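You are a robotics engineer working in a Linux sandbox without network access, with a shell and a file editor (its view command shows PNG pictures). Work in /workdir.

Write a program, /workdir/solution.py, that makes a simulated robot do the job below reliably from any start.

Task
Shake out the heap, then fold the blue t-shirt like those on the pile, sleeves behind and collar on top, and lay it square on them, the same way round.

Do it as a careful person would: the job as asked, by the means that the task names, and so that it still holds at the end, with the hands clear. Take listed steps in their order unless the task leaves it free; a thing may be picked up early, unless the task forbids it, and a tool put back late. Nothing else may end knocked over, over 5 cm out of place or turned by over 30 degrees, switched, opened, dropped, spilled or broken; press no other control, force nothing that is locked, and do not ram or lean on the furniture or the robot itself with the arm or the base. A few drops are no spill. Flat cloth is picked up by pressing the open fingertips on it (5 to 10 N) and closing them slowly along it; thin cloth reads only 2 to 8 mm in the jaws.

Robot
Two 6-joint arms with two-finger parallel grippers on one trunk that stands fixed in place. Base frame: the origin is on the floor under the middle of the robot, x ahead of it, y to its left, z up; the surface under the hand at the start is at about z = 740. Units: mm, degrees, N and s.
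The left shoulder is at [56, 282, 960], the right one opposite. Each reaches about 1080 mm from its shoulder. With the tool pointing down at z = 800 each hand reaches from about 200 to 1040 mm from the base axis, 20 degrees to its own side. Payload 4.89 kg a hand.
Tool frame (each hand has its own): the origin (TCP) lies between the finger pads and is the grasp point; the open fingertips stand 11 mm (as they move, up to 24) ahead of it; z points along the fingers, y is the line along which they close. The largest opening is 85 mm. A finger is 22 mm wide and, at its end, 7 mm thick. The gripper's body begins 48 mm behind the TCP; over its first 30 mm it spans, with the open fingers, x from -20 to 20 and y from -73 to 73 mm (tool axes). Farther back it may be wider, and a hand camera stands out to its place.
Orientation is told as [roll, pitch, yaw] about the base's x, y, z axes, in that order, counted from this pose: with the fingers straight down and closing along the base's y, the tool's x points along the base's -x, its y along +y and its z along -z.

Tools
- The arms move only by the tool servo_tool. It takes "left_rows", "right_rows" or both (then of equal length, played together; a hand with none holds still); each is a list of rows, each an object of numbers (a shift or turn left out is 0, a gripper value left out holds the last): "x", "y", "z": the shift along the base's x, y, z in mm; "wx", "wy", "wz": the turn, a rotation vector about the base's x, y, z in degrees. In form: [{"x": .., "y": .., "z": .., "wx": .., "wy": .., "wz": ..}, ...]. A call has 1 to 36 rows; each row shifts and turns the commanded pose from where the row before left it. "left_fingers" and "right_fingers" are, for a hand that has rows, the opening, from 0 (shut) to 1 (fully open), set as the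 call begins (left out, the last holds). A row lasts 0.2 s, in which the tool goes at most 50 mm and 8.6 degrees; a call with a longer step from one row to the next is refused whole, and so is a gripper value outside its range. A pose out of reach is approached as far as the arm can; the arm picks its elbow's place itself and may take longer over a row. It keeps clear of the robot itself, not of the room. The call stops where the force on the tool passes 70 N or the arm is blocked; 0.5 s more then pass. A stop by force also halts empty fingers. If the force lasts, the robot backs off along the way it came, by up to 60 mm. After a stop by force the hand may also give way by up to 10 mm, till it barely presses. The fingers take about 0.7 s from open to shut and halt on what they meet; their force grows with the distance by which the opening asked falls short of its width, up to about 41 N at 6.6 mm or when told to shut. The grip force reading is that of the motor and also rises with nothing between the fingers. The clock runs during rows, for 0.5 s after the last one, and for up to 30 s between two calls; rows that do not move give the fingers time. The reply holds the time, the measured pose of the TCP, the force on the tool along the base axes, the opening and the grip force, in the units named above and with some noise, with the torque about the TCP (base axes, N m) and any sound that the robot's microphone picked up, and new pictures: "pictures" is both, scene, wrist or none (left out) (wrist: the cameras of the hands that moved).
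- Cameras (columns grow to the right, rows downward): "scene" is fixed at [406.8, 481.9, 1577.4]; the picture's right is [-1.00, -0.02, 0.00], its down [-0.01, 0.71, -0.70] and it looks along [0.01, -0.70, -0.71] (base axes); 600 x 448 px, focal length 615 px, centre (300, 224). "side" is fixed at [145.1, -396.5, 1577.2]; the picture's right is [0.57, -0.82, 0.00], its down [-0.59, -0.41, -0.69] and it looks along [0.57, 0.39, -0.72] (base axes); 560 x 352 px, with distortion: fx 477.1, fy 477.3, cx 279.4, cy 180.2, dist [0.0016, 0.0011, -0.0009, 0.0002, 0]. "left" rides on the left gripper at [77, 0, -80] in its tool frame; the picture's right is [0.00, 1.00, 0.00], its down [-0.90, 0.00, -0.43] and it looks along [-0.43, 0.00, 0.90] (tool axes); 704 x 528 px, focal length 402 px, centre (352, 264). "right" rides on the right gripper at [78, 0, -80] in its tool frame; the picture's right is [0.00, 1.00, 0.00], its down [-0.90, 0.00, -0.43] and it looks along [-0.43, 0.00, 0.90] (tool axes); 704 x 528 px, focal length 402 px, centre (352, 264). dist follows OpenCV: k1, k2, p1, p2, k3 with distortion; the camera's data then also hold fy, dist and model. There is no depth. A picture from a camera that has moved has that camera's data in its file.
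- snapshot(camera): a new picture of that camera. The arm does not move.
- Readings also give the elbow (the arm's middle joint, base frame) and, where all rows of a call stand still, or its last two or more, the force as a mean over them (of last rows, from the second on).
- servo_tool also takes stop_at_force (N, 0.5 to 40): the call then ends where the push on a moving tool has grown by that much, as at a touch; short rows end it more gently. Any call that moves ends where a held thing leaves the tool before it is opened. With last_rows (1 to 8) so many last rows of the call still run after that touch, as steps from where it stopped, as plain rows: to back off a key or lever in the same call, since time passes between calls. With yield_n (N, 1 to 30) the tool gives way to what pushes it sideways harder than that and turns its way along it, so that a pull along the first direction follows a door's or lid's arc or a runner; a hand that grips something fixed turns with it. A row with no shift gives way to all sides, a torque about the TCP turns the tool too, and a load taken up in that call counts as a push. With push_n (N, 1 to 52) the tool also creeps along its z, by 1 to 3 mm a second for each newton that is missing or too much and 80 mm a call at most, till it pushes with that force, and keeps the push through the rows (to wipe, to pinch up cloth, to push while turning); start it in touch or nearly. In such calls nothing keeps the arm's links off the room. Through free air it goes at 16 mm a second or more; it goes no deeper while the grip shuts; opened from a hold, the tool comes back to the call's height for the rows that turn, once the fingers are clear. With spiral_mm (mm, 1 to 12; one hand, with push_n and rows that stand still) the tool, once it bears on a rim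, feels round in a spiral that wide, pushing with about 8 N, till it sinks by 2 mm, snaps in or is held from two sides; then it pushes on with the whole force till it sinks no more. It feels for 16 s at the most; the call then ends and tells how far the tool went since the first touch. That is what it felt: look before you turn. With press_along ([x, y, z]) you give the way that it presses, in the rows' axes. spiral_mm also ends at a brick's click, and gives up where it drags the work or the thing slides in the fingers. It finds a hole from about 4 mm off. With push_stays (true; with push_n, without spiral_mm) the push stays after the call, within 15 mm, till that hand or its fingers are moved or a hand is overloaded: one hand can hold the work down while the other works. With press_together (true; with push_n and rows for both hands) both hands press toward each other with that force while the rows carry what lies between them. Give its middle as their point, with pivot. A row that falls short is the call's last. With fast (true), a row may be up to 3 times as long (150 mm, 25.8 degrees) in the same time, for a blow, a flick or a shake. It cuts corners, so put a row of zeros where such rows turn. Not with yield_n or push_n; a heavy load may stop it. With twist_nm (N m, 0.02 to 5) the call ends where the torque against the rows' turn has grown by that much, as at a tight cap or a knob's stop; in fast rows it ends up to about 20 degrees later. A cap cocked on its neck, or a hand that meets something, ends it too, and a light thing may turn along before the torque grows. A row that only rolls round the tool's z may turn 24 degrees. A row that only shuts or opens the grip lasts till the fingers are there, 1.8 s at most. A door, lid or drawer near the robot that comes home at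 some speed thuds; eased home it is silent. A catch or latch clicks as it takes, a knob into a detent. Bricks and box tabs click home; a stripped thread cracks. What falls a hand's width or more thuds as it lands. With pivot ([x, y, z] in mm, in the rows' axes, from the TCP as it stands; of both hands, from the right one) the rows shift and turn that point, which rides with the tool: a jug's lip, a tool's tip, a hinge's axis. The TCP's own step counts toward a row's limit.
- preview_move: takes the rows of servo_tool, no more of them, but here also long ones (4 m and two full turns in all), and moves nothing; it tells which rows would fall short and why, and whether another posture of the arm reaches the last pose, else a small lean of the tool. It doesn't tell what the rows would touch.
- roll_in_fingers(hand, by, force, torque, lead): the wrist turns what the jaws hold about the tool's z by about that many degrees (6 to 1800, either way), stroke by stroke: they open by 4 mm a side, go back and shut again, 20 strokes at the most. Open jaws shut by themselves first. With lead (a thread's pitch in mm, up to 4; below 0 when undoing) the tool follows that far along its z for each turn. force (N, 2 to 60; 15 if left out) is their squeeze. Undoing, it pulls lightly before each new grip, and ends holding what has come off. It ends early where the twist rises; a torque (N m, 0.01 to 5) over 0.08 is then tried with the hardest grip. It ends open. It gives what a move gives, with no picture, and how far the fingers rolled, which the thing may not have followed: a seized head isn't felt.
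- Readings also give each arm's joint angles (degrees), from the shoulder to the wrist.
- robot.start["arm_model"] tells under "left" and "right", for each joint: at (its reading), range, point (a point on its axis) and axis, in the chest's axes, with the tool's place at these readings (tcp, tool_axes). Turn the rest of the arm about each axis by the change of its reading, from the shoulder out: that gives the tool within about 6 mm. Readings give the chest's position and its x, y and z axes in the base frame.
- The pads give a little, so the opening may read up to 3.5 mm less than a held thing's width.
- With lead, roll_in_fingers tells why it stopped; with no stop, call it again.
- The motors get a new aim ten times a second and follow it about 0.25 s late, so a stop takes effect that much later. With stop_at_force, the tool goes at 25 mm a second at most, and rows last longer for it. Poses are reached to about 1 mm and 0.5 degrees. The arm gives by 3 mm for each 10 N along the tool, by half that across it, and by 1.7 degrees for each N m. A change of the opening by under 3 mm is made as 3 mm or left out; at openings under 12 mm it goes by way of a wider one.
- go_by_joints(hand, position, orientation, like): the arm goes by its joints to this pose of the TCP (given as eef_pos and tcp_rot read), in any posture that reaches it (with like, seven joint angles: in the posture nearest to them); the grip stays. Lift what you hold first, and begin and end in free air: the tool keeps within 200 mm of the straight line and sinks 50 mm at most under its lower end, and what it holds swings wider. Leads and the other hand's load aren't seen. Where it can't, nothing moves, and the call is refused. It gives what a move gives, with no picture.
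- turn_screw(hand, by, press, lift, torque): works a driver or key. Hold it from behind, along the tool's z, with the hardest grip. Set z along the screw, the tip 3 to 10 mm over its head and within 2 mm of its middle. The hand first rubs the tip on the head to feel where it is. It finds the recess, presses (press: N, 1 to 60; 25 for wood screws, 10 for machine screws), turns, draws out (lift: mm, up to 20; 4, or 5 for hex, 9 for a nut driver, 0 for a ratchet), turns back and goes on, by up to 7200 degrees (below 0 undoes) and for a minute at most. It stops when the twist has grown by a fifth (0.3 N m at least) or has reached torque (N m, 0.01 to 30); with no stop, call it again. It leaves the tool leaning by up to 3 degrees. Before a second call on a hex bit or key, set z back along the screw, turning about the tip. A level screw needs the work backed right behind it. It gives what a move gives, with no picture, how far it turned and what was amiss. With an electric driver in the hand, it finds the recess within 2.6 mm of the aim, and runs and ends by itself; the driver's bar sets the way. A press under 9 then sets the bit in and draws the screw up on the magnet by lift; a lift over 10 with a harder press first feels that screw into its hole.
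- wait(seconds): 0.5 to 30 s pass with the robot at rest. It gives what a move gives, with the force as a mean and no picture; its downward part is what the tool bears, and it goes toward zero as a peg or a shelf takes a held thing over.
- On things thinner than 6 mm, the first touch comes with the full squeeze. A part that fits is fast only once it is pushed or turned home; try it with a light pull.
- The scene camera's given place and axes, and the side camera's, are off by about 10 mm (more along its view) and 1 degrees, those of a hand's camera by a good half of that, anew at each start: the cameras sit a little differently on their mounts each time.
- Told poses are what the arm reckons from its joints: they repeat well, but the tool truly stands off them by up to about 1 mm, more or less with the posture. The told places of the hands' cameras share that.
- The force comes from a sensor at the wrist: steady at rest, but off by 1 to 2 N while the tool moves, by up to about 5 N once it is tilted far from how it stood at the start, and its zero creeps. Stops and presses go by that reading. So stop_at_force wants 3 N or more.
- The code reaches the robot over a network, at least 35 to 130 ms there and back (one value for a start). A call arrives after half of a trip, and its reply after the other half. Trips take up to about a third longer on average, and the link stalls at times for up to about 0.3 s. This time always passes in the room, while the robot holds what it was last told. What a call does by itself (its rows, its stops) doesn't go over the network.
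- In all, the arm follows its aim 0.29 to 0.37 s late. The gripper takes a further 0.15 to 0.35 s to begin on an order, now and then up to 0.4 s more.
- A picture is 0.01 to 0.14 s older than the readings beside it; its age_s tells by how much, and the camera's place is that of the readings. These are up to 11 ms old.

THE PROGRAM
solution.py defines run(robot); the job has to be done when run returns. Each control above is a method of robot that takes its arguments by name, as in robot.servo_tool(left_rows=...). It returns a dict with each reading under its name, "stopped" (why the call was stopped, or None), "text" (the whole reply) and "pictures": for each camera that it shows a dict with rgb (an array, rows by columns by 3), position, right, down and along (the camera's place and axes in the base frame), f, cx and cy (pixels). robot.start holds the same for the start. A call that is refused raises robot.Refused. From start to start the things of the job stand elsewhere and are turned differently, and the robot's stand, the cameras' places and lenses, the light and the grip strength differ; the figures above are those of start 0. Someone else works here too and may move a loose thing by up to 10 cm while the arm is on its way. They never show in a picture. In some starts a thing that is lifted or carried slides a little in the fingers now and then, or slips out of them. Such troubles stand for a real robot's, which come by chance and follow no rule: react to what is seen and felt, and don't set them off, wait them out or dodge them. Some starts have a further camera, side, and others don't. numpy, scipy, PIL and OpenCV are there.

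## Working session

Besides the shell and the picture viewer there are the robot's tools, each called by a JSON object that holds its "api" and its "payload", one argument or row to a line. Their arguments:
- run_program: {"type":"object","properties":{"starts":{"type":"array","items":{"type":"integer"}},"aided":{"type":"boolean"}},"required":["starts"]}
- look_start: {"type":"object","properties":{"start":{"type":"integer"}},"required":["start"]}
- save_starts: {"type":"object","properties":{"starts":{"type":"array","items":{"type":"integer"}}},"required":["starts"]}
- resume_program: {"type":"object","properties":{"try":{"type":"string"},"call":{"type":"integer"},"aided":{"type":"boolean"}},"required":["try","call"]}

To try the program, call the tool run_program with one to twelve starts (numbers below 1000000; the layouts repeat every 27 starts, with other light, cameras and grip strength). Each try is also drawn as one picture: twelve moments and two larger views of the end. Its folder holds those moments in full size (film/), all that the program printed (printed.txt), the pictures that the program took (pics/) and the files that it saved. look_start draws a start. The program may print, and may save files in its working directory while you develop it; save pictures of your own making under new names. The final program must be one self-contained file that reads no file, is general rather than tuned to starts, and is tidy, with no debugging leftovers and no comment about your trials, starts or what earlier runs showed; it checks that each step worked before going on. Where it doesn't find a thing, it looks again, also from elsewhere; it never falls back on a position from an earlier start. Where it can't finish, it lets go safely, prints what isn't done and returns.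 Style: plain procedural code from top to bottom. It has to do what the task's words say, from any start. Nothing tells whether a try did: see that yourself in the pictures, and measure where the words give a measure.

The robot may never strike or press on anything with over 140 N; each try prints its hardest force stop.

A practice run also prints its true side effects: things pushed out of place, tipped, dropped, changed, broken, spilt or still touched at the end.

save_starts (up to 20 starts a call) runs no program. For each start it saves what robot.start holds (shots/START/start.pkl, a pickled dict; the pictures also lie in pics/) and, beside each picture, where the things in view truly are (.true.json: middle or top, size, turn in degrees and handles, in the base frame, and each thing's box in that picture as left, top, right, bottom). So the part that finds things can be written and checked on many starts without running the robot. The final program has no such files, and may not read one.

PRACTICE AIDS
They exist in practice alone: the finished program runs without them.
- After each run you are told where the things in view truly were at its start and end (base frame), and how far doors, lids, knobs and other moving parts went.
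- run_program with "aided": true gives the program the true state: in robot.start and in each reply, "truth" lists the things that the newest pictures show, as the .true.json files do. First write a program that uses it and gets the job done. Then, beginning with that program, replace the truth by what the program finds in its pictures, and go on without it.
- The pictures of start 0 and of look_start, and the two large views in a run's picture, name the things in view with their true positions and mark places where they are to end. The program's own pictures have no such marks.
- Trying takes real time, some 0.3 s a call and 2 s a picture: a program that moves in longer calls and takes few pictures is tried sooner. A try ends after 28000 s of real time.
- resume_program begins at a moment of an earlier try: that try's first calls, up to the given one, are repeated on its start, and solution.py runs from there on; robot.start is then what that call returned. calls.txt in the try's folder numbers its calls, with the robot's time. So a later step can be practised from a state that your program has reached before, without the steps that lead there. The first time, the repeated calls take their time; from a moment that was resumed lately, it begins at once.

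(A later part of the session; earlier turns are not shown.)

```bash
cd /workdir; cat dev/base.py; cat dev/ortho.py; cat dev/om.py; cat dev/mont.py; cat dev/lg.py; cat dev/fake.py; ls runs
```

```text
import time, pickle
import numpy as np
import cv2
from scipy.spatial.transform import Rotation as Rot

HANDS = ("left", "right")
DOWN = np.diag([-1.0, 1.0, -1.0])
S = {}


def print(*a):
    with open("log.txt", "a") as f:
        f.write(" ".join(str(x) for x in a) + "\n")


def rpy(roll=0.0, pitch=0.0, yaw=0.0):
    return Rot.from_euler("xyz", [roll, pitch, yaw], degrees=True).as_matrix() @ DOWN


def pos(h):
    return np.array(S["r"][h + "_eef_pos"], float)


def rot(h):
    return rpy(*S["r"][h + "_tcp_rot"])


def note(r, tag=""):
    S["r"] = r
    S["n"] = S.get("n", 0) + 1
    print(S["n"], tag, "t=%.1f real=%.0f" % (r["time_s"], time.time() - S["t0"]), "stop:", r.get("stopped"))
    for h in HANDS:
        print("    ", h, r[h + "_eef_pos"], r[h + "_tcp_rot"], "F", r[h + "_contact_force"], "w", r[h + "_gripper_width"], r[h + "_finger_force"], r[h + "_joint angles"])
    for t in r.get("truth") or []:
        if t["name"] == "blue t-shirt":
            print("     truth", t)
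    return r


def begin(robot):
    S.clear()
    S["robot"] = robot
    S["t0"] = time.time(); print("clock", time.time())
    note(robot.start, "start")


def rows_between(p0, R0, p1, R1, n):
    w = Rot.from_matrix(R1 @ R0.T).as_rotvec(degrees=True) / n
    d = (np.asarray(p1, float) - p0) / n
    return [dict(x=float(d[0]), y=float(d[1]), z=float(d[2]), wx=float(w[0]), wy=float(w[1]), wz=float(w[2]))] * n


def path(left=None, right=None, step=45.0, turn=8.0, tag="", lf=None, rf=None, rest=0, **kw):
    """left/right: lists of (p, R) waypoints, of equal length."""
    goals = {h: g for h, g in (("left", left), ("right", right)) if g is not None}
    cur = {h: (pos(h), rot(h)) for h in goals}
    rows = {h: [] for h in goals}
    for i in range(len(next(iter(goals.values())))):
        nxt = {h: (np.asarray(g[i][0], float) if g[i][0] is not None else cur[h][0], g[i][1] if g[i][1] is not None else cur[h][1]) for h, g in goals.items()}
        n = 1
        for h in goals:
            a = np.degrees(Rot.from_matrix(nxt[h][1] @ cur[h][1].T).magnitude())
            n = max(n, int(np.ceil(np.linalg.norm(nxt[h][0] - cur[h][0]) / step)), int(np.ceil(a / turn)))
        for h in goals:
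            rows[h] += rows_between(*cur[h], *nxt[h], n)
        cur = nxt
    for h in goals:
        rows[h] += [dict(x=0.0)] * rest
    total = len(next(iter(rows.values())))
    pics = kw.pop("pictures", None)
    for a in range(0, total, 36):
        args = {h + "_rows": rows[h][a:a + 36] for h in goals}
        if lf is not None: args["left_fingers"] = lf
        if rf is not None: args["right_fingers"] = rf
        if pics and a + 36 >= total: args["pictures"] = pics
        r = note(S["robot"].servo_tool(**args, **kw), tag)
        if r["stopped"]:
            print(r["text"])
            break
    return r


def go(h, p=None, R=None, f=None, **kw):
    return path(**{h: [(p, R)], h[0] + "f": f}, **kw)


def snap(c, name=None):
    r = S["robot"].snapshot(camera=c)
    p = r["pictures"][c]
    S["k"] = S.get("k", 0) + 1
    pickle.dump(dict(p, truth=r.get("truth"), reading={k: v for k, v in S["r"].items() if k != "pictures"}), open("v_%s.pkl" % (name or "%02d_%s" % (S["k"], c)), "wb"))
    print("snap", c, name, "real=%.0f" % (time.time() - S["t0"]), [t for t in r.get("truth") or [] if t["name"] == "blue t-shirt"])
    return p


MIRROR = np.diag([1.0, -1.0, 1.0])


def ik(h, p, R):
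    p = np.array(p, float)
    if h == "right":
        p, R = MIRROR @ p, MIRROR @ R @ MIRROR
    zt = R[:, 2]
    W = p - 242 * zt - [60, 420, 960]
    rr = W[0] ** 2 + W[1] ** 2 - 134 ** 2
    if rr < 1:
        return None
    r = np.sqrt(rr)
    phi = np.arctan2(W[1], W[0]) + np.arctan2(134, r)
    u = np.array([np.cos(phi), np.sin(phi), 0]); v = np.array([-u[1], u[0], 0])
    a = np.cross(zt, v); a /= np.linalg.norm(a)
    r1, z1 = r - 100 * (a @ u), W[2] - 100 * a[2]
    D = np.hypot(r1, z1)
    c = np.clip((D * D - 425 ** 2 - 392 ** 2) / (2 * 425 * 392), -1, 1)
    q4 = np.arccos(c)
    q2 = np.arctan2(r1, z1) - np.arctan2(392 * np.sin(q4), 425 + 392 * np.cos(q4))
    q5 = q2 + q4 + np.pi / 2 - np.arctan2(a @ u, a[2])
    q6 = np.arccos(np.clip(-zt @ v, -1, 1))
    q7 = np.arctan2(np.cross(a, -R[:, 0]) @ -zt, a @ -R[:, 0])
    return np.degrees([-phi, q2, 0, q4, q5, q6, q7]).round(1), round(D)


def truth():
    for t in S["r"].get("truth") or S.get("truth") or []:
        if t["name"] == "blue t-shirt":
            return t


def fingers(h, f, rest=0, **kw):
    return note(S["robot"].servo_tool(**{h + "_rows": [dict(x=0.0)] * (1 + rest), h + "_fingers": f}, **kw), "fingers")


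def pinch(h, xy, R, width=50, push=7, above=860, z0=790):
    go(h, [xy[0], xy[1], above], R, f=width / 85, tag="above")
    go(h, [xy[0], xy[1], z0], R, tag="down")
    go(h, [xy[0], xy[1], 745], R, stop_at_force=4, tag="touch")
    note(S["robot"].servo_tool(**{h + "_rows": [dict(x=0.0)] * 2}, push_n=push), "press")
    note(S["robot"].servo_tool(**{h + "_rows": [dict(x=0.0)] * 2, h + "_fingers": 0.0}, push_n=push), "shut")


def see(c, name=None):
    r = S["robot"].snapshot(camera=c)
    S["truth"] = r.get("truth")
    S["r"].pop("truth", None)
    p = r["pictures"][c]
    S["k"] = S.get("k", 0) + 1
    pickle.dump(dict(p, truth=r.get("truth"), reading={k: v for k, v in S["r"].items() if k != "pictures"}), open("v_%s.pkl" % (name or "%02d_%s" % (S["k"], c)), "wb"))
    print("snap", c, name, "real=%.0f" % (time.time() - S["t0"]), [t for t in r.get("truth") or [] if t["name"] == "blue t-shirt"])
    return p


snap = see


def pinch2(L, R, width=50, push=7, above=860, z0=782):
    """L, R: (xy, rotation) or None"""
    g = {h: v for h, v in (("left", L), ("right", R)) if v is not None}
    f = {h[0] + "f": width / 85 for h in g}
    path(**{h: [([*v[0], above], v[1]), ([*v[0], z0], v[1])] for h, v in g.items()}, **f, tag="above")
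    for h, v in g.items():
        go(h, [*v[0], 745], v[1], stop_at_force=4, tag="touch")
    note(S["robot"].servo_tool(**{h + "_rows": [dict(x=0.0)] * 2 for h in g}, **{h + "_fingers": 0.0 for h in g}, push_n=push), "shut")


def shake(amp=100.0, n=2, hands=HANDS, axis="z"):
    rows = []
    for i in range(n):
        rows += [{axis: amp}, dict(z=0.0), {axis: -amp}, dict(z=0.0)]
    note(S["robot"].servo_tool(**{h + "_rows": rows for h in hands}, fast=True), "shake")


def park_look(xl=480, yl=250, xr=480, yr=-150, z=1350, name=None):
    L, Rr = pos("left"), pos("right")
    path(left=[(L + [0, 0, 100], None), ([xl, yl, z], rpy(0, 0, 0))], right=[(Rr + [0, 0, 100], None), ([xr, yr, z], rpy(0, 0, 0))], tag="park")
    path(left=[(None, None)], right=[(None, None)], lf=1.0, rf=1.0)
    snap("left", name and name + "_l"); snap("right", name and name + "_r")


def lean(yaw, deg, az):
    """tool down with this yaw, then leaned by deg so that it points toward azimuth az"""
    ax = np.array([np.sin(np.radians(az)), -np.cos(np.radians(az)), 0])
    return Rot.from_rotvec(ax * deg, degrees=True).as_matrix() @ rpy(0, 0, yaw)


def arc(a, b, h, R, n=6, z1=780, z0=768):
    a, b = np.array(a, float), np.array(b, float)
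    out = []
    for i in range(1, n + 1):
        t = i / n
        s = 0.5 * t + 0.5 * (1 - np.cos(np.pi * t)) / 2
        p = a + (b - a) * s
        out.append(([p[0], p[1], z0 + (z1 - z0) * t + h * np.sin(np.pi * t)], R))
    return out


CAM = np.array([[0.0, 1.0, 0.0], [-0.9, 0.0, -0.43], [-0.43, 0.0, 0.9]]).T
CAM /= np.linalg.norm(CAM, axis=0)


def aim(eye, at, down=(1, 0, 0)):
    """TCP pose that puts the hand camera at eye, looking at 'at'"""
    a = np.asarray(at, float) - eye; a /= np.linalg.norm(a)
    d = np.asarray(down, float) - a * (a @ down); d /= np.linalg.norm(d)
    R = np.stack([np.cross(d, a), d, a], 1) @ CAM.T
    return np.asarray(eye, float) - R @ [77, 0, -80], R


def span(h, p, R):
    s = ik(h, p, R)
    return 9999 if s is None else s[1]


def reach(h, p, R, limit=800):
    """lean the tool outward just enough"""
    base = np.array([60, 420 if h == "left" else -420])
    az = np.degrees(np.arctan2(p[1] - base[1], p[0] - base[0]))
    ax = np.array([np.sin(np.radians(az)), -np.cos(np.radians(az)), 0])
    for d in range(0, 91, 2):
        Q = Rot.from_rotvec(ax * d, degrees=True).as_matrix() @ R
        if span(h, p, Q) <= limit:
            return np.array(p, float), Q
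    print("OUT OF REACH", h, p)
    return np.array(p, float), Q


def both(L, Rr, **kw):
    return path(left=[reach("left", p, R) for p, R in L], right=[reach("right", p, R) for p, R in Rr], **kw)
import numpy as np, cv2, pickle, sys
def project(p, P):
    d=np.asarray(P,float)-p['position']
    z=d@p['along']
    return np.stack([p['cx']+p['f']*(d@p['right'])/z, p['cy']+p.get('fy',p['f'])*(d@p['down'])/z],-1), z
def ortho(p, z=740, x0=100,x1=1300,y0=-800,y1=1400,mm=2.0):
    # picture: up = +x, left = +y
    xs=np.arange(x1,x0,-mm); ys=np.arange(y1,y0,-mm)
    X,Y=np.meshgrid(xs,ys,indexing='ij')
    uv,d=project(p,np.stack([X,Y,np.full_like(X,z)],-1))
    uv[d<=0]=-100
    uv=(uv-0.5).astype(np.float32)
    im=cv2.remap(p['rgb'],uv[...,0],uv[...,1],cv2.INTER_LINEAR)
    return im
def grid(im,x1,y1,mm,step=100):
    im=im.copy(); H,W=im.shape[:2]
    for x in range(int(np.ceil((x1-H*mm)/step))*step,int(x1)+1,step):
        r=int(round((x1-x)/mm)); cv2.putText(im,str(x),(0,r+4),0,0.35,(0,255,255),1)
        for y in range(int(np.ceil((y1-W*mm)/step))*step,int(y1)+1,step):
            c=int(round((y1-y)/mm)); cv2.drawMarker(im,(c,r),(0,255,255),cv2.MARKER_CROSS,4,1)
    for y in range(int(np.ceil((y1-W*mm)/step))*step,int(y1)+1,step):
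        c=int(round((y1-y)/mm)); cv2.putText(im,str(y),(c-12,10),0,0.35,(0,255,255),1)
    return im
import sys; sys.path.insert(0,'/workdir/dev')
from ortho import *
from mont import mont
# om.py x0 x1 y0 y1 mm cols files...
x0,x1,y0,y1,mm,cols=[float(a) for a in sys.argv[1:7]]
ims=[]
for f in sys.argv[7:]:
    z=743
    if ':' in f: f,z=f.split(':'); z=float(z)
    p=pickle.load(open(f,'rb'))
    im=grid(ortho(p,z,x0,x1,y0,y1,mm)[:,:,::-1],x1,y1,mm)
    for t in p.get('truth') or []:
        if t['name']=='blue t-shirt':
            for i,c in enumerate(t['own_corners']+[t['neck']]):
                q=(int((y1-c[1])/mm),int((x1-c[0])/mm)); cv2.circle(im,q,3,(0,0,255),1); cv2.putText(im,'01ABN'[i],(q[0]+4,q[1]),0,0.4,(0,0,255),1)
    cv2.putText(im,f.split('/')[-2][:3]+f.split('start')[-1][:-4],(30,im.shape[0]-6),0,0.45,(0,0,255),1)
    ims.append(im)
mont(ims,'/workdir/dev/m.png',int(cols),ims[0].shape[1],ims[0].shape[0])
import sys, cv2, numpy as np, pickle
def load(f):
    if f.endswith('.pkl'): return pickle.load(open(f,'rb'))['rgb'][:,:,::-1]
    return cv2.imread(f)
def mont(files,out,cols=3,w=640,h=480):
    ims=[]
    for f in files:
        im=load(f) if isinstance(f,str) else f
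        s=min(w/im.shape[1],h/im.shape[0]); im=cv2.resize(im,None,fx=s,fy=s,interpolation=cv2.INTER_AREA if s<1 else cv2.INTER_CUBIC)
        c=np.zeros((h,w,3),np.uint8); c[:im.shape[0],:im.shape[1]]=im[:h,:w]
        if isinstance(f,str): cv2.putText(c,f.split('/')[-1][:-4],(4,16),0,0.5,(0,255,255),1)
        ims.append(c)
    cols=min(cols,len(ims))
    while len(ims)%cols: ims.append(np.zeros_like(ims[0]))
    cv2.imwrite(out,np.vstack([np.hstack(ims[i:i+cols]) for i in range(0,len(ims),cols)]))
if __name__=='__main__':
    cols=int(sys.argv[1]); w=int(sys.argv[2])
    mont(sys.argv[3:],'/workdir/dev/m.png',cols,w,w*3//4)
import sys,re
# compact log view
h=None
for l in open(sys.argv[1]+'/log.txt'):
    l=l.rstrip()
    if l.startswith('     truth') or l.startswith('snap'):
        m=re.search(r"'own_corners': (.*?\]\]).*'lies_open': ([\d.]+), 'neck': (.*?\])",l)
        if l.startswith('snap'): print('   ',l[:28], (m.group(1)+' open '+m.group(2)+' neck '+m.group(3)).replace('.0,',',').replace('.0]',']') if m else '')
    elif re.match(r'     (left|right) ',l):
        side=l.split()[0]
        if len(sys.argv)>2 and side[0] in sys.argv[2]: print('  ',l.strip().rsplit('[',1)[0])
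    elif re.match(r'\d+ ',l): print(l[:110].replace('stop: None',''))
    elif not re.match(r'(left|right|time|chest|stopped|clock)',l): print(l[:200])
"""Kinematic stand-in for dry runs of the motion code."""
import sys, numpy as np, os
from scipy.spatial.transform import Rotation as Rot
DOWN = np.diag([-1.0, 1.0, -1.0])
class Fake:
    class Refused(Exception): pass
    def __init__(s, L=(480, 250, 1350), R=(480, -150, 1350), g=None):
        s.p = {"left": np.array(L, float), "right": np.array(R, float)}; s.R = {h: DOWN.copy() for h in s.p}; s.w = {h: 85.0 for h in s.p}; s.t = 0; s.g = g; s.roll = {h: 0 for h in s.p}
        s.start = s.read()
    def read(s, stopped=None):
        r = dict(time_s=s.t, stopped=stopped, text="", pictures={})
        for h in s.p:
            r[h + "_eef_pos"] = s.p[h].round(1).tolist(); r[h + "_tcp_rot"] = Rot.from_matrix(s.R[h] @ DOWN).as_euler("xyz", degrees=True).round(1).tolist()
            r[h + "_contact_force"] = [0, 0, 0]; r[h + "_gripper_width"] = s.w[h]; r[h + "_finger_force"] = 0; r[h + "_joint angles"] = [0] * 6 + [s.roll[h]]
        return r
    def servo_tool(s, **a):
        n = max(len(a.get(h + "_rows", [])) for h in s.p); assert 1 <= n <= 36
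        worst = [0, 999, 0]; stopped = None
        for h in s.p:
            if h + "_fingers" in a: s.w[h] = max(4, 85 * a[h + "_fingers"])
        for i in range(n):
            for h in s.p:
                if h + "_rows" in a:
                    r = a[h + "_rows"][i]; d = np.array([r.get(k, 0) for k in "xyz"]); w = np.array([r.get("w" + k, 0) for k in "xyz"])
                    k = 3 if a.get("fast") else 1
                    assert np.linalg.norm(d) <= 50 * k and np.linalg.norm(w) <= 8.6 * k
                    s.p[h] = s.p[h] + d; s.R[h] = Rot.from_rotvec(w, degrees=True).as_matrix() @ s.R[h]
                    if "stop_at_force" in a and s.p[h][2] < 768: s.p[h][2] = 768; stopped = "touch"
            q = {h: s.g["posture"](h, s.p[h], s.R[h]) for h in s.p}
            for h in s.p: s.roll[h] = q[h][1] * (1 if h == "left" else -1)
            worst = [max(worst[0], *(q[h][0] for h in q)), min(worst[1], s.g["gaps"](q["left"][2], q["right"][2]).min()), max(worst[2], *(abs(q[h][1]) for h in q))]
            s.t += 0.2
            if stopped: break
        if "stop_at_force" in a and not stopped and a.get("stop_at_force") < 4: stopped = "taut"
        s.t += 0.5
        r = s.read(stopped)
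        print("%5.1f n=%2d span %.0f gap %.0f roll %.0f" % (s.t, n, *worst), *(str(np.round(r[h + k]).astype(int).tolist()) for h in s.p for k in ("_eef_pos", "_tcp_rot")), "!!!" if worst[0] > 812 or worst[1] < 95 or worst[2] > 172 else "")
        return r
    def snapshot(s, camera):
        return dict(s.read(), pictures={camera: {}})
if __name__ == "__main__":
    g = {}
    exec(open("/workdir/solution.py").read(), g)
    os.makedirs("/tmp/fake", exist_ok=True); os.chdir("/tmp/fake")
    a = [float(v) for v in sys.argv[1:]]
    g["run"](Fake(*([a[:3], a[3:]] if a else []), g=g))
002_start1
004_start0
005_start1
005_start10
005_start11
005_start12
005_start2
005_start3
005_start4
005_start5
005_start6
005_start7
005_start8
005_start9
006_start13
006_start14
006_start15
006_start16
006_start17
006_start18
006_start19
006_start20
006_start21
006_start23
006_start25
006_start26
007_start10
008_start10
009_start10
010_start10
011_start10
012_start10
013_start10
014_start10
015_start10
016_start0
017_start10
018_start10
019_start10
020_start10
021_start10
022_start10
023_start10
024_start10
025_start10
026_start10
027_start10
028_start10
029_start10
030_start10
031_start10
```

```bash
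cd /workdir; for i in 3 4 5 6 19 20 21 22 23 24 25 26; do echo "=== e$i"; cat dev/e$i.py; done; for r in runs/0{07,08,09,10,11,17,25,26,27,28,29,30,31}*; do echo $r; ls $r | tr '\n' ' '; echo; done
```

```text
=== e3
def run(robot):
    begin(robot)
    t = truth()
    c = np.array(t["own_corners"][2]); m = np.array(t["centre"])
    d = (m - c)[:2] / np.linalg.norm((m - c)[:2])
    yaw = np.degrees(np.arctan2(d[1], d[0])) - 90
    go("left", [400, 350, 1200], rpy(0, -30, -50))
    pinch("right", c[:2] + 12 * d, rpy(0, 0, yaw), width=50, above=930, z0=800)
    snap("right")
    path(right=[([c[0], c[1], 1000], None), ([650, -100, 1400], rpy(0, -50, 20)), ([650, -100, 1740], rpy(0, -90, 20))], tag="lift")
    go("left", [350, 350, 1300], rpy(0, -55, -55))
    snap("left"); snap("scene")
    rows = []
    for i in range(3):
        rows += [dict(z=-120.0), dict(z=0.0), dict(z=120.0), dict(z=0.0)]
    note(robot.servo_tool(right_rows=rows, fast=True), "shake")
    note(robot.wait(seconds=1.0))
    snap("left"); snap("scene")
=== e4
def run(robot):
    begin(robot)
    path(right=[([680, 120, 1560], rpy(0, -75, 30)), ([680, 100, 1480], rpy(0, -70, 30)), ([680, -150, 1200], rpy(0, -40, 30))],
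         left=[([400, 450, 1300], rpy(0, -20, -40))] * 3, tag="trail")
    go("left", [560, 200, 1150], rpy(0, 0, 0))
    snap("left"); snap("scene")
    t = truth()
    c = np.array(t["own_corners"][0]); m = pos("right")
    d = (m - c)[:2] / np.linalg.norm((m - c)[:2])
    yaw = np.degrees(np.arctan2(d[1], d[0])) + 90
    pinch("left", c[:2] + 15 * d, rpy(0, 0, yaw), width=50, above=860, z0=790)
    snap("left")
    path(left=[([c[0], c[1], 900], None), ([680, 250, 1300], rpy())], right=[(None, None), ([680, -400, 1300], rpy())], tag="lift")
    snap("scene"); snap("side"); snap("left")
    path(left=[([680, 330, 1300], rpy())], right=[([680, -480, 1300], rpy())], tag="stretch", stop_at_force=4)
    snap("scene"); snap("side"); snap("left")
=== e5
def run(robot):
    begin(robot)
    snap("left")
    c = np.array(truth()["own_corners"][0]) + [0, 0, 22]
    R = rpy(0, -80, -40)
    a = R[:, 2]
    go("left", c - 200 * a, R)
    snap("left")
    c = np.array(truth()["own_corners"][0]) + [0, 0, 22]
    go("left", c + 8 * a, R, step=35)
    fingers("left", 0.0)
    snap("left")
    path(left=[([660, 100, 1150], rpy(0, -50, -30)), ([760, 230, 1330], rpy(0, -20, -20))], right=[([660, -250, 1600], rpy(0, -60, 20)), ([760, -450, 1330], rpy(0, -20, 20))], tag="lift")
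    path(left=[([760, 290, 1330], None)], right=[([760, -510, 1330], None)], tag="stretch", stop_at_force=3)
    snap("scene"); snap("side")
    L, Rr = pos("left"), pos("right")
    path(left=[([880, L[1] - 10, 1250], rpy(0, -30, -20)), ([880, L[1] - 10, 1130], None), ([480, L[1] - 10, 790], rpy(0, 0, 0))],
         right=[([880, -410, 1250], rpy(0, -30, 20)), ([880, -410, 1130], None), ([480, -410, 790], rpy(0, 0, 0))], tag="lay") if False else None
    sh = -400 - Rr[1]
    yl, yr = L[1] + sh - 8, -400
    path(left=[([880, yl, 1300], rpy(0, -30, -20)), ([880, yl, 1150], None), ([480, yl, 790], rpy(0, 0, 0))],
         right=[([880, yr, 1300], rpy(0, -30, 20)), ([880, yr, 1150], None), ([480, yr, 790], rpy(0, 0, 0))], tag="lay")
    path(left=[(None, None)], right=[(None, None)], lf=0.6, rf=0.6, rest=1)
    path(left=[([480, yl, 900], None), ([480, 250, 1350], rpy(0, 5, 0))], right=[([480, yr, 900], None), ([480, -150, 1350], rpy(0, 5, 0))], lf=1.0, rf=1.0)
    snap("left"); snap("right")
=== e6
def run(robot):
    begin(robot)
    pinch2(([473, 358], rpy(0, 0, -40)), ([858, -82], rpy(0, 0, -36)))
    snap("left"); snap("right")
    path(left=[([520, 330, 1000], rpy(0, 0, -55)), ([700, 230, 1470], rpy(0, -20, 0) @ DOWN @ rpy(0, 0, -90))],
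         right=[([830, -150, 1000], rpy(0, 0, -55)), ([700, -310, 1390], rpy(0, -20, 0) @ DOWN @ rpy(0, 0, -90))], tag="lift")
    path(left=[([700, 290, 1470], None)], right=[([700, -370, 1390], None)], tag="stretch", stop_at_force=3)
    L, Rr = pos("left"), pos("right")
    path(left=[(L - [0, 5, 0], None)], right=[(Rr + [0, 5, 0], None)])
    shake(-100.0, 2)
    snap("scene"); snap("side")
    yl, yr = pos("left")[1], pos("right")[1]
    T = rpy(0, -55, 0) @ DOWN @ rpy(0, 0, -90); V = rpy(0, 0, -90)
    u1 = 470
    path(left=[([980, yl, 1360], T), ([980, yl, 1320], T), ([u1 + 20, yl, 880], V), ([u1 - 80, yl, 785], V)],
         right=[([980, yr, 1280], T), ([980, yr, 1240], T), ([u1 + 20, yr, 800], V), ([u1, yr, 775], V)], tag="lay", step=35)
    snap("scene"); snap("side")
    path(left=[([u1 - 45, yl, 830], V), ([u1, yl, 840], V), ([u1 + 45, yl, 820], V), ([u1 + 70, yl, 785], V)], step=25, tag="fold")
    path(left=[(None, None)], right=[(None, None)], lf=0.4, rf=0.4, rest=1)
    park_look()
=== e19
def run(robot):
    begin(robot)
    V0 = rpy(0, 0, 0)
    path(left=[([812, 50, 1000], V0)], right=[([585, -100, 1000], V0)], tag="pre")
    pinch2(([806, -24], V0), ([608, -24], V0), width=80, z0=790, push=16)
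    c = np.array([707, -24]); r = 99 + 3
    def pair(c, yaw, z, tilt=0):
        u = np.array([np.cos(np.radians(yaw)), np.sin(np.radians(yaw))])
        R = lean(yaw, tilt, yaw - 90)
        return ([*(c + r * u), z], R), ([*(c - r * u), z], R)
    def mv(W, **kw):
        both([w[0] for w in W], [w[1] for w in W], **kw)
    mv([pair(c, 0, 800), pair(c + [0, -70], 0, 900), pair(c + [0, -150], 0, 1000)], tag="lift", step=30)
    snap("scene")
    mv([pair(c + [0, -210], 0, 1080), pair(c + [-10, -230], 0, 1150)], tag="lift", step=30)
    snap("scene")
    mv([pair(c + [-10, -210], 30, 1150), pair(c + [0, -180], 60, 1150, 10), pair(c + [60, -160], 90, 1150, 25)], tag="turn", step=35, turn=6)
    snap("scene"); snap("side")
    y = -180
    mv([pair(np.array([900, y]), 90, 1160, 55), pair(np.array([900, y]), 90, 1110, 55), pair(np.array([620, y]), 90, 815, 40), pair(np.array([560, y]), 90, 768, 40)], tag="lay", step=30)
    snap("scene")
    path(left=[(None, None)], right=[(None, None)], lf=0.25, rf=0.25, rest=1)
    L, Rr = pos("left"), pos("right")
    path(left=[(L + [-50, 0, 45], None)], right=[(Rr + [-50, 0, 45], None)], step=25)
    park_look(xl=520, yl=200, xr=560, yr=-200, z=1250, name="a")
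=== e20
def run(robot):
    begin(robot)
    y = -198; r = 72
    def tool(s, tilt, out=12):
        return Rot.from_rotvec([0, -tilt, 0], degrees=True).as_matrix() @ Rot.from_rotvec([-s * out, 0, 0], degrees=True).as_matrix() @ rpy(0, 0, -90 * s)
    def mv(W, **kw):
        both([([x, y + r, z], tool(1, t)) for x, z, t in W], [([x, y - r, z], tool(-1, t)) for x, z, t in W], **kw)
    path(left=[([560, 50, 1000], tool(1, 0))], right=[([560, -330, 1000], tool(-1, 0))], tag="pre")
    pinch2(([560, y + r], tool(1, 0)), ([560, y - r], tool(-1, 0)), width=56, z0=795, push=12)
    snap("scene")
    r += 2
    mv([(560, 800, 0), (680, 960, 10), (820, 1130, 30), (880, 1150, 45)], tag="lift", step=30, rest=3)
    snap("scene"); snap("side")
    mv([(900, 1115, 45), (620, 815, 40), (560, 770, 40)], tag="lay", step=30)
    snap("scene")
    path(left=[(None, None)], right=[(None, None)], lf=0.25, rf=0.25, rest=1)
    L, Rr = pos("left"), pos("right")
    path(left=[(L + [-50, 0, 45], None)], right=[(Rr + [-50, 0, 45], None)], step=25)
    park_look(xl=520, yl=200, xr=560, yr=-200, z=1250, name="a")
=== e21
def Ry(t): return Rot.from_rotvec([0, -t, 0], degrees=True).as_matrix()
def tuck(P_up, P_down, out, stretch=6):
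    L, Rr = pos("left"), pos("right")
    L[1] += stretch; Rr[1] -= stretch
    V = rpy(0, 0, -90)
    both([([L[0] + a, L[1], b], V) for a, b in P_up], [([Rr[0] + a, Rr[1], b], V) for a, b in P_up], tag="up", step=35, rest=2)
    both([([L[0] + a, L[1], b], Ry(t) @ V) for a, b, t in P_down], [([Rr[0] + a, Rr[1], b], Ry(t) @ V) for a, b, t in P_down], tag="down", step=25)
    path(left=[(None, None)], right=[(None, None)], lf=0.25, rf=0.25, rest=1)
    L, Rr = pos("left"), pos("right")
    path(left=[(L + [out, 0, 30], None)], right=[(Rr + [out, 0, 30], None)], step=25)
def run(robot):
    begin(robot)
    pinch2(([473, 358], rpy(0, 0, -40)), ([842, -104], rpy(0, 0, -36)), width=44, push=8)
    V = rpy(0, 0, -90); W = rpy(0, 0, -80)
    path(left=[([500, 330, 1000], rpy(0, 0, -55)), ([500, 210, 1310], W)],
         right=[([780, -150, 1000], rpy(0, 0, -55)), ([400, -330, 1310], W)], tag="lift")
    path(left=[([510, 265, 1310], None)], right=[([390, -385, 1310], None)], tag="stretch", stop_at_force=3)
    L, Rr = pos("left"), pos("right")
    path(left=[(L - [0, 4, 0], None)], right=[(Rr + [0, 4, 0], None)])
    shake(-60.0, 2)
    d = pos("left") - pos("right"); d[2] = 0
    P = [np.array(p, float) for p in ([320, -345, 1280], [360, -345, 1190], [750, -345, 790], [770, -345, 772])]
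    path(left=[(p + d, W) for p in P], right=[(p, W) for p in P], tag="lay", step=35)
    fingers("left", 0.6)
    go("left", pos("left") + [0, 0, 100])
    go("left", [600, 200, 1200], rpy(0, 0, 0))
    snap("left", "f")
    t = truth()
    C, D = np.array(t["own_corners"][1]), np.array(t["own_corners"][0])
    H = (C + D) / 2 + (D - C) / np.linalg.norm(D - C) * 112
    pinch2(([H[0], H[1] - 24], V), None, width=44, above=830, push=8)
    go("right", None, V)
    tuck([(0, 800), (-120, 930), (-310, 1035)], [(-5, 785, 0), (25, 772, 0)], 25)
    park_look(name="a")
    t = truth()
    C, N = np.array(t["own_corners"][1]), np.array(t["neck"])
    pinch2(([C[0] + 118, C[1] - 24], V), ([N[0] + 11 - 118, N[1] + 20], V), width=44, push=8)
    tuck([(5, 800), (55, 900), (130, 965), (265, 990)], [(5, 787, 25), (-18, 770, 35)], -35)
    park_look(name="b")
=== e22
def tool(s, yaw, tilt, out):
    """s=+1 left, -1 right; yaw = direction from right to left hand"""
    Z = Rot.from_rotvec([0, 0, yaw - 90], degrees=True).as_matrix()
    return Z @ Rot.from_rotvec([0, -tilt, 0], degrees=True).as_matrix() @ Rot.from_rotvec([-s * out, 0, 0], degrees=True).as_matrix() @ rpy(0, 0, -90 * s)
def run(robot):
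    begin(robot)
    path(left=[([700, 200, 1100], rpy(0, 0, -90)), ([792, 50, 1000], tool(1, 0, 0, 6))], right=[([560, -200, 1100], rpy(0, 0, 0)), ([600, -100, 1000], tool(-1, 0, 0, 14))], tag="pre")
    pinch2(([789, -24], tool(1, 0, 0, 6)), ([636, -24], tool(-1, 0, 0, 14)), width=80, z0=790, push=16)
    c = np.array([712.5, -24]); r = 76.5 + 2
    def pair(c, yaw, z, tilt=0):
        u = np.array([np.cos(np.radians(yaw)), np.sin(np.radians(yaw))])
        return ([*(c + r * u), z], tool(1, yaw, tilt, 6)), ([*(c - r * u), z], tool(-1, yaw, tilt, 14))
    def mv(W, **kw):
        both([w[0] for w in W], [w[1] for w in W], **kw)
    mv([pair(c, 0, 800), pair(c, 0, 1000)], tag="lift", step=45)
    snap("scene")
    mv([pair(c + [0, -30], 0, 1150)], tag="lift", step=45)
    snap("scene")
    mv([pair(c + [-10, -60], 30, 1150), pair(c + [0, -100], 60, 1150, 10), pair(c + [60, -150], 90, 1150, 25)], tag="turn", step=35, turn=6)
    snap("scene"); snap("side")
    y = -180
    mv([pair(np.array([900, y]), 90, 1160, 50), pair(np.array([900, y]), 90, 1110, 50), pair(np.array([620, y]), 90, 815, 40), pair(np.array([560, y]), 90, 770, 40)], tag="lay", step=30)
    snap("scene")
    path(left=[(None, None)], right=[(None, None)], lf=0.3, rf=0.3, rest=1)
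    L, Rr = pos("left"), pos("right")
    path(left=[(L + [-50, 0, 45], None)], right=[(Rr + [-50, 0, 45], None)], step=25)
    park_look(xl=520, yl=200, xr=560, yr=-200, z=1250, name="a")
=== e23
def Ry(t): return Rot.from_rotvec([0, -t, 0], degrees=True).as_matrix()
def Rx(t): return Rot.from_rotvec([t, 0, 0], degrees=True).as_matrix()
def release(d, f=0.25):
    path(left=[(None, None)], right=[(None, None)], lf=f, rf=f, rest=1)
    path(left=[(pos("left") + d, None)], right=[(pos("right") + d, None)], step=25)
def run(robot):
    begin(robot)
    pinch2(([490, 228], rpy(0, 0, -40)), ([850, -84], rpy(0, 0, -36)), width=44, push=7)
    V = rpy(0, 0, -90)
    both([([520, 220, 1000], rpy(0, 0, -55)), ([700, 130, 1330], V)],
         [([800, -150, 1000], rpy(0, 0, -55)), ([700, -320, 1330], V)], tag="lift")
    path(left=[([700, 180, 1330], None)], right=[([700, -370, 1330], None)], tag="stretch", stop_at_force=3)
    L, Rr = pos("left"), pos("right")
    path(left=[(L - [0, 4, 0], None)], right=[(Rr + [0, 4, 0], None)])
    shake(-60.0, 2)
    snap("scene"); snap("side")
    yl, yr = pos("left")[1], pos("right")[1]
    P = [(1000, 1290, 55), (1000, 1235, 55), (520, 800, 40), (465, 768, 40)]
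    both([([x, yl, z], Ry(t) @ V) for x, z, t in P], [([x, yr, z], Ry(t) @ V) for x, z, t in P], tag="lay", step=35)
    snap("scene")
    release([-45, 0, 40])
    park_look(name="a")
    t = truth()
    C, A, N = np.array(t["own_corners"][1]), np.array(t["own_corners"][2]), np.array(t["neck"])
=== e24
def Ry(t): return Rot.from_rotvec([0, -t, 0], degrees=True).as_matrix()
def Rx(t): return Rot.from_rotvec([t, 0, 0], degrees=True).as_matrix()
def release(d, f=0.25):
    path(left=[(None, None)], right=[(None, None)], lf=f, rf=f, rest=1)
    path(left=[(pos("left") + d, None)], right=[(pos("right") + d, None)], step=25)
def run(robot):
    begin(robot)
    V0 = rpy(0, 0, 0)
    path(left=[([712, 300, 950], V0)], right=[([500, 150, 950], V0)], tag="pre")
    pinch2(([708, 250], V0), ([511, 248], V0), width=56, z0=795, push=12)
    P = [(610, 238, 820, 0), (608, 130, 930, 0), (605, -30, 980, 10), (602, -200, 920, 25), (600, -320, 800, 35), (600, -335, 776, 35)]
    both([([x + 100, y, z], Rx(t) @ V0) for x, y, z, t in P], [([x - 100, y, z], Rx(t) @ V0) for x, y, z, t in P], step=35, tag="hem")
    snap("scene")
    release([0, -30, 40])
    path(left=[([640, 0, 1100], V0), ([480, 200, 1300], V0)], right=[([480, -300, 1100], V0), ([480, -200, 1250], V0)], lf=1.0, rf=1.0)
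    snap("right", "a_r")
=== e25
def pair(c, way, z, r, Rl, Rr=None):
    c, way = np.array(c, float), np.array(way, float)
    return (at(c + r * way, z), Rl), (at(c - r * way, z), Rl if Rr is None else Rr)
def mv(W, **kw):
    return move({"left": [w[0] for w in W], "right": [w[1] for w in W]}, **kw)
def run(robot):
    begin(robot)
    V0 = tool(0)
    move({"left": [([480, 330, 1000], V0)], "right": [([720, 100, 1000], V0)]})
    pinch({"left": ([511, 248], V0), "right": ([708, 250], V0)}, width=56, push=12, top=755)
    P = [(610, 238, 820, 0), (608, 130, 930, 0), (605, -30, 980, 0), (602, -200, 920, 10), (600, -320, 800, 15), (600, -335, 778, 15)]
    mv([pair([x, y], [-1, 0], z, 100, tool(0, t, Y)) for x, y, z, t in P], step=35)
    snap("scene")
    let_go(HANDS, [0, -15, 45])
    park()
=== e26
def pair(c, way, z, r, Rl, Rr=None):
    c, way = np.array(c, float), np.array(way, float)
    return (at(c + r * way, z), Rl), (at(c - r * way, z), Rl if Rr is None else Rr)
def mv(W, **kw):
    return move({"left": [w[0] for w in W], "right": [w[1] for w in W]}, **kw)
def hold(c, a, z, r, tilt=0):
    """a: 0 with left near, -90 with left on the left"""
    Q = turn(Z, a)
    return pair(c, (Q @ -X)[:2], z, r, tool(a, tilt, Q @ Y), tool(a, tilt, Q @ Y))
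def run(robot):
    begin(robot)
    move({"left": [([480, 50, 1000], tool(0))], "right": [([700, -100, 1000], tool(0))]})
    L, R = hold([595, -70], 0, 0, 88)
    pinch({"left": (L[0], L[1]), "right": (R[0], R[1])}, width=56, push=12, top=765)
    snap("scene")
    r = 90
    mv([hold([595, -75], 0, 810, r), hold([595, -170], 0, 980, r), hold([595, -280], 0, 1130, r)], step=35)
    snap("scene")
    mv([hold([610, -260], -30, 1140, r), hold([650, -220], -60, 1140, r, 10), hold([740, -190], -90, 1140, r, 25)], step=35)
    snap("scene"); snap("side")
    y = -180
    mv([hold([880, y], -90, 1130, r, 45), hold([880, y], -90, 1080, r, 45), hold([620, y], -90, 815, r, 40), hold([560, y], -90, 772, r, 40)], step=30)
    snap("scene")
    let_go(HANDS, [-50, 0, 45])
    park(x=540)
runs/007_start10
calls.txt film film.png log.txt pics printed.txt solution.py v_01_right.pkl v_02_left.pkl v_03_scene.pkl v_04_left.pkl v_05_scene.pkl 
runs/008_start10
calls.txt film film.png log.txt pics printed.txt solution.py v_01_left.pkl v_02_scene.pkl v_03_left.pkl v_04_scene.pkl v_05_side.pkl v_06_left.pkl v_07_scene.pkl v_08_side.pkl v_09_left.pkl 
runs/009_start10
calls.txt film film.png log.txt pics printed.txt solution.py v_01_left.pkl v_02_left.pkl v_03_left.pkl v_04_scene.pkl v_05_side.pkl v_06_left.pkl v_07_right.pkl 
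runs/010_start10
calls.txt film film.png log.txt pics printed.txt solution.py v_01_left.pkl v_02_right.pkl v_03_scene.pkl v_04_side.pkl v_05_scene.pkl v_06_side.pkl v_07_left.pkl v_08_right.pkl 
runs/011_start10
calls.txt film film.png log.txt pics printed.txt solution.py v_03_scene.pkl v_04_side.pkl v_07_left.pkl v_08_scene.pkl v_09_side.pkl v_a_l.pkl v_a_r.pkl v_b_l.pkl v_b_r.pkl v_c_l.pkl v_c_r.pkl 
runs/017_start10
calls.txt film film.png log.txt pics printed.txt solution.py v_01_scene.pkl v_02_scene.pkl v_a_l.pkl v_a_r.pkl 
runs/025_start10
calls.txt film film.png log.txt pics printed.txt solution.py v_a_l.pkl v_a_r.pkl v_b_l.pkl v_b_r.pkl v_f.pkl 
runs/026_start10
calls.txt film film.png log.txt pics printed.txt solution.py v_01_scene.pkl v_02_scene.pkl v_03_scene.pkl v_04_side.pkl v_05_scene.pkl v_a_l.pkl v_a_r.pkl 
runs/027_start10
calls.txt film film.png log.txt pics printed.txt solution.py v_01_scene.pkl v_02_side.pkl v_03_scene.pkl v_a_l.pkl v_a_r.pkl 
runs/028_start10
calls.txt film film.png log.txt pics printed.txt solution.py v_01_scene.pkl v_a_l.pkl v_a_r.pkl 
runs/029_start10
calls.txt film film.png log.txt pics printed.txt solution.py v_01_scene.pkl v_a_r.pkl 
runs/030_start10
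calls.txt film film.png log.txt pics printed.txt solution.py v_01_scene.pkl v_a_l.pkl v_a_r.pkl 
runs/031_start10
calls.txt film film.png log.txt pics printed.txt solution.py v_01_scene.pkl v_02_scene.pkl v_03_scene.pkl v_04_side.pkl v_05_scene.pkl v_a_l.pkl v_a_r.pkl 
```

```bash
cd /workdir; python3 dev/mont.py 3 600 runs/007_start10/v_02_left.pkl runs/007_start10/v_04_left.pkl runs/009_start10/v_02_left.pkl runs/009_start10/v_07_right.pkl runs/025_start10/v_f.pkl runs/027_start10/v_a_r.pkl runs/011_start10/v_a_r.pkl runs/030_start10/v_a_r.pkl runs/031_start10/v_a_r.pkl
```

```text
(no output)
```

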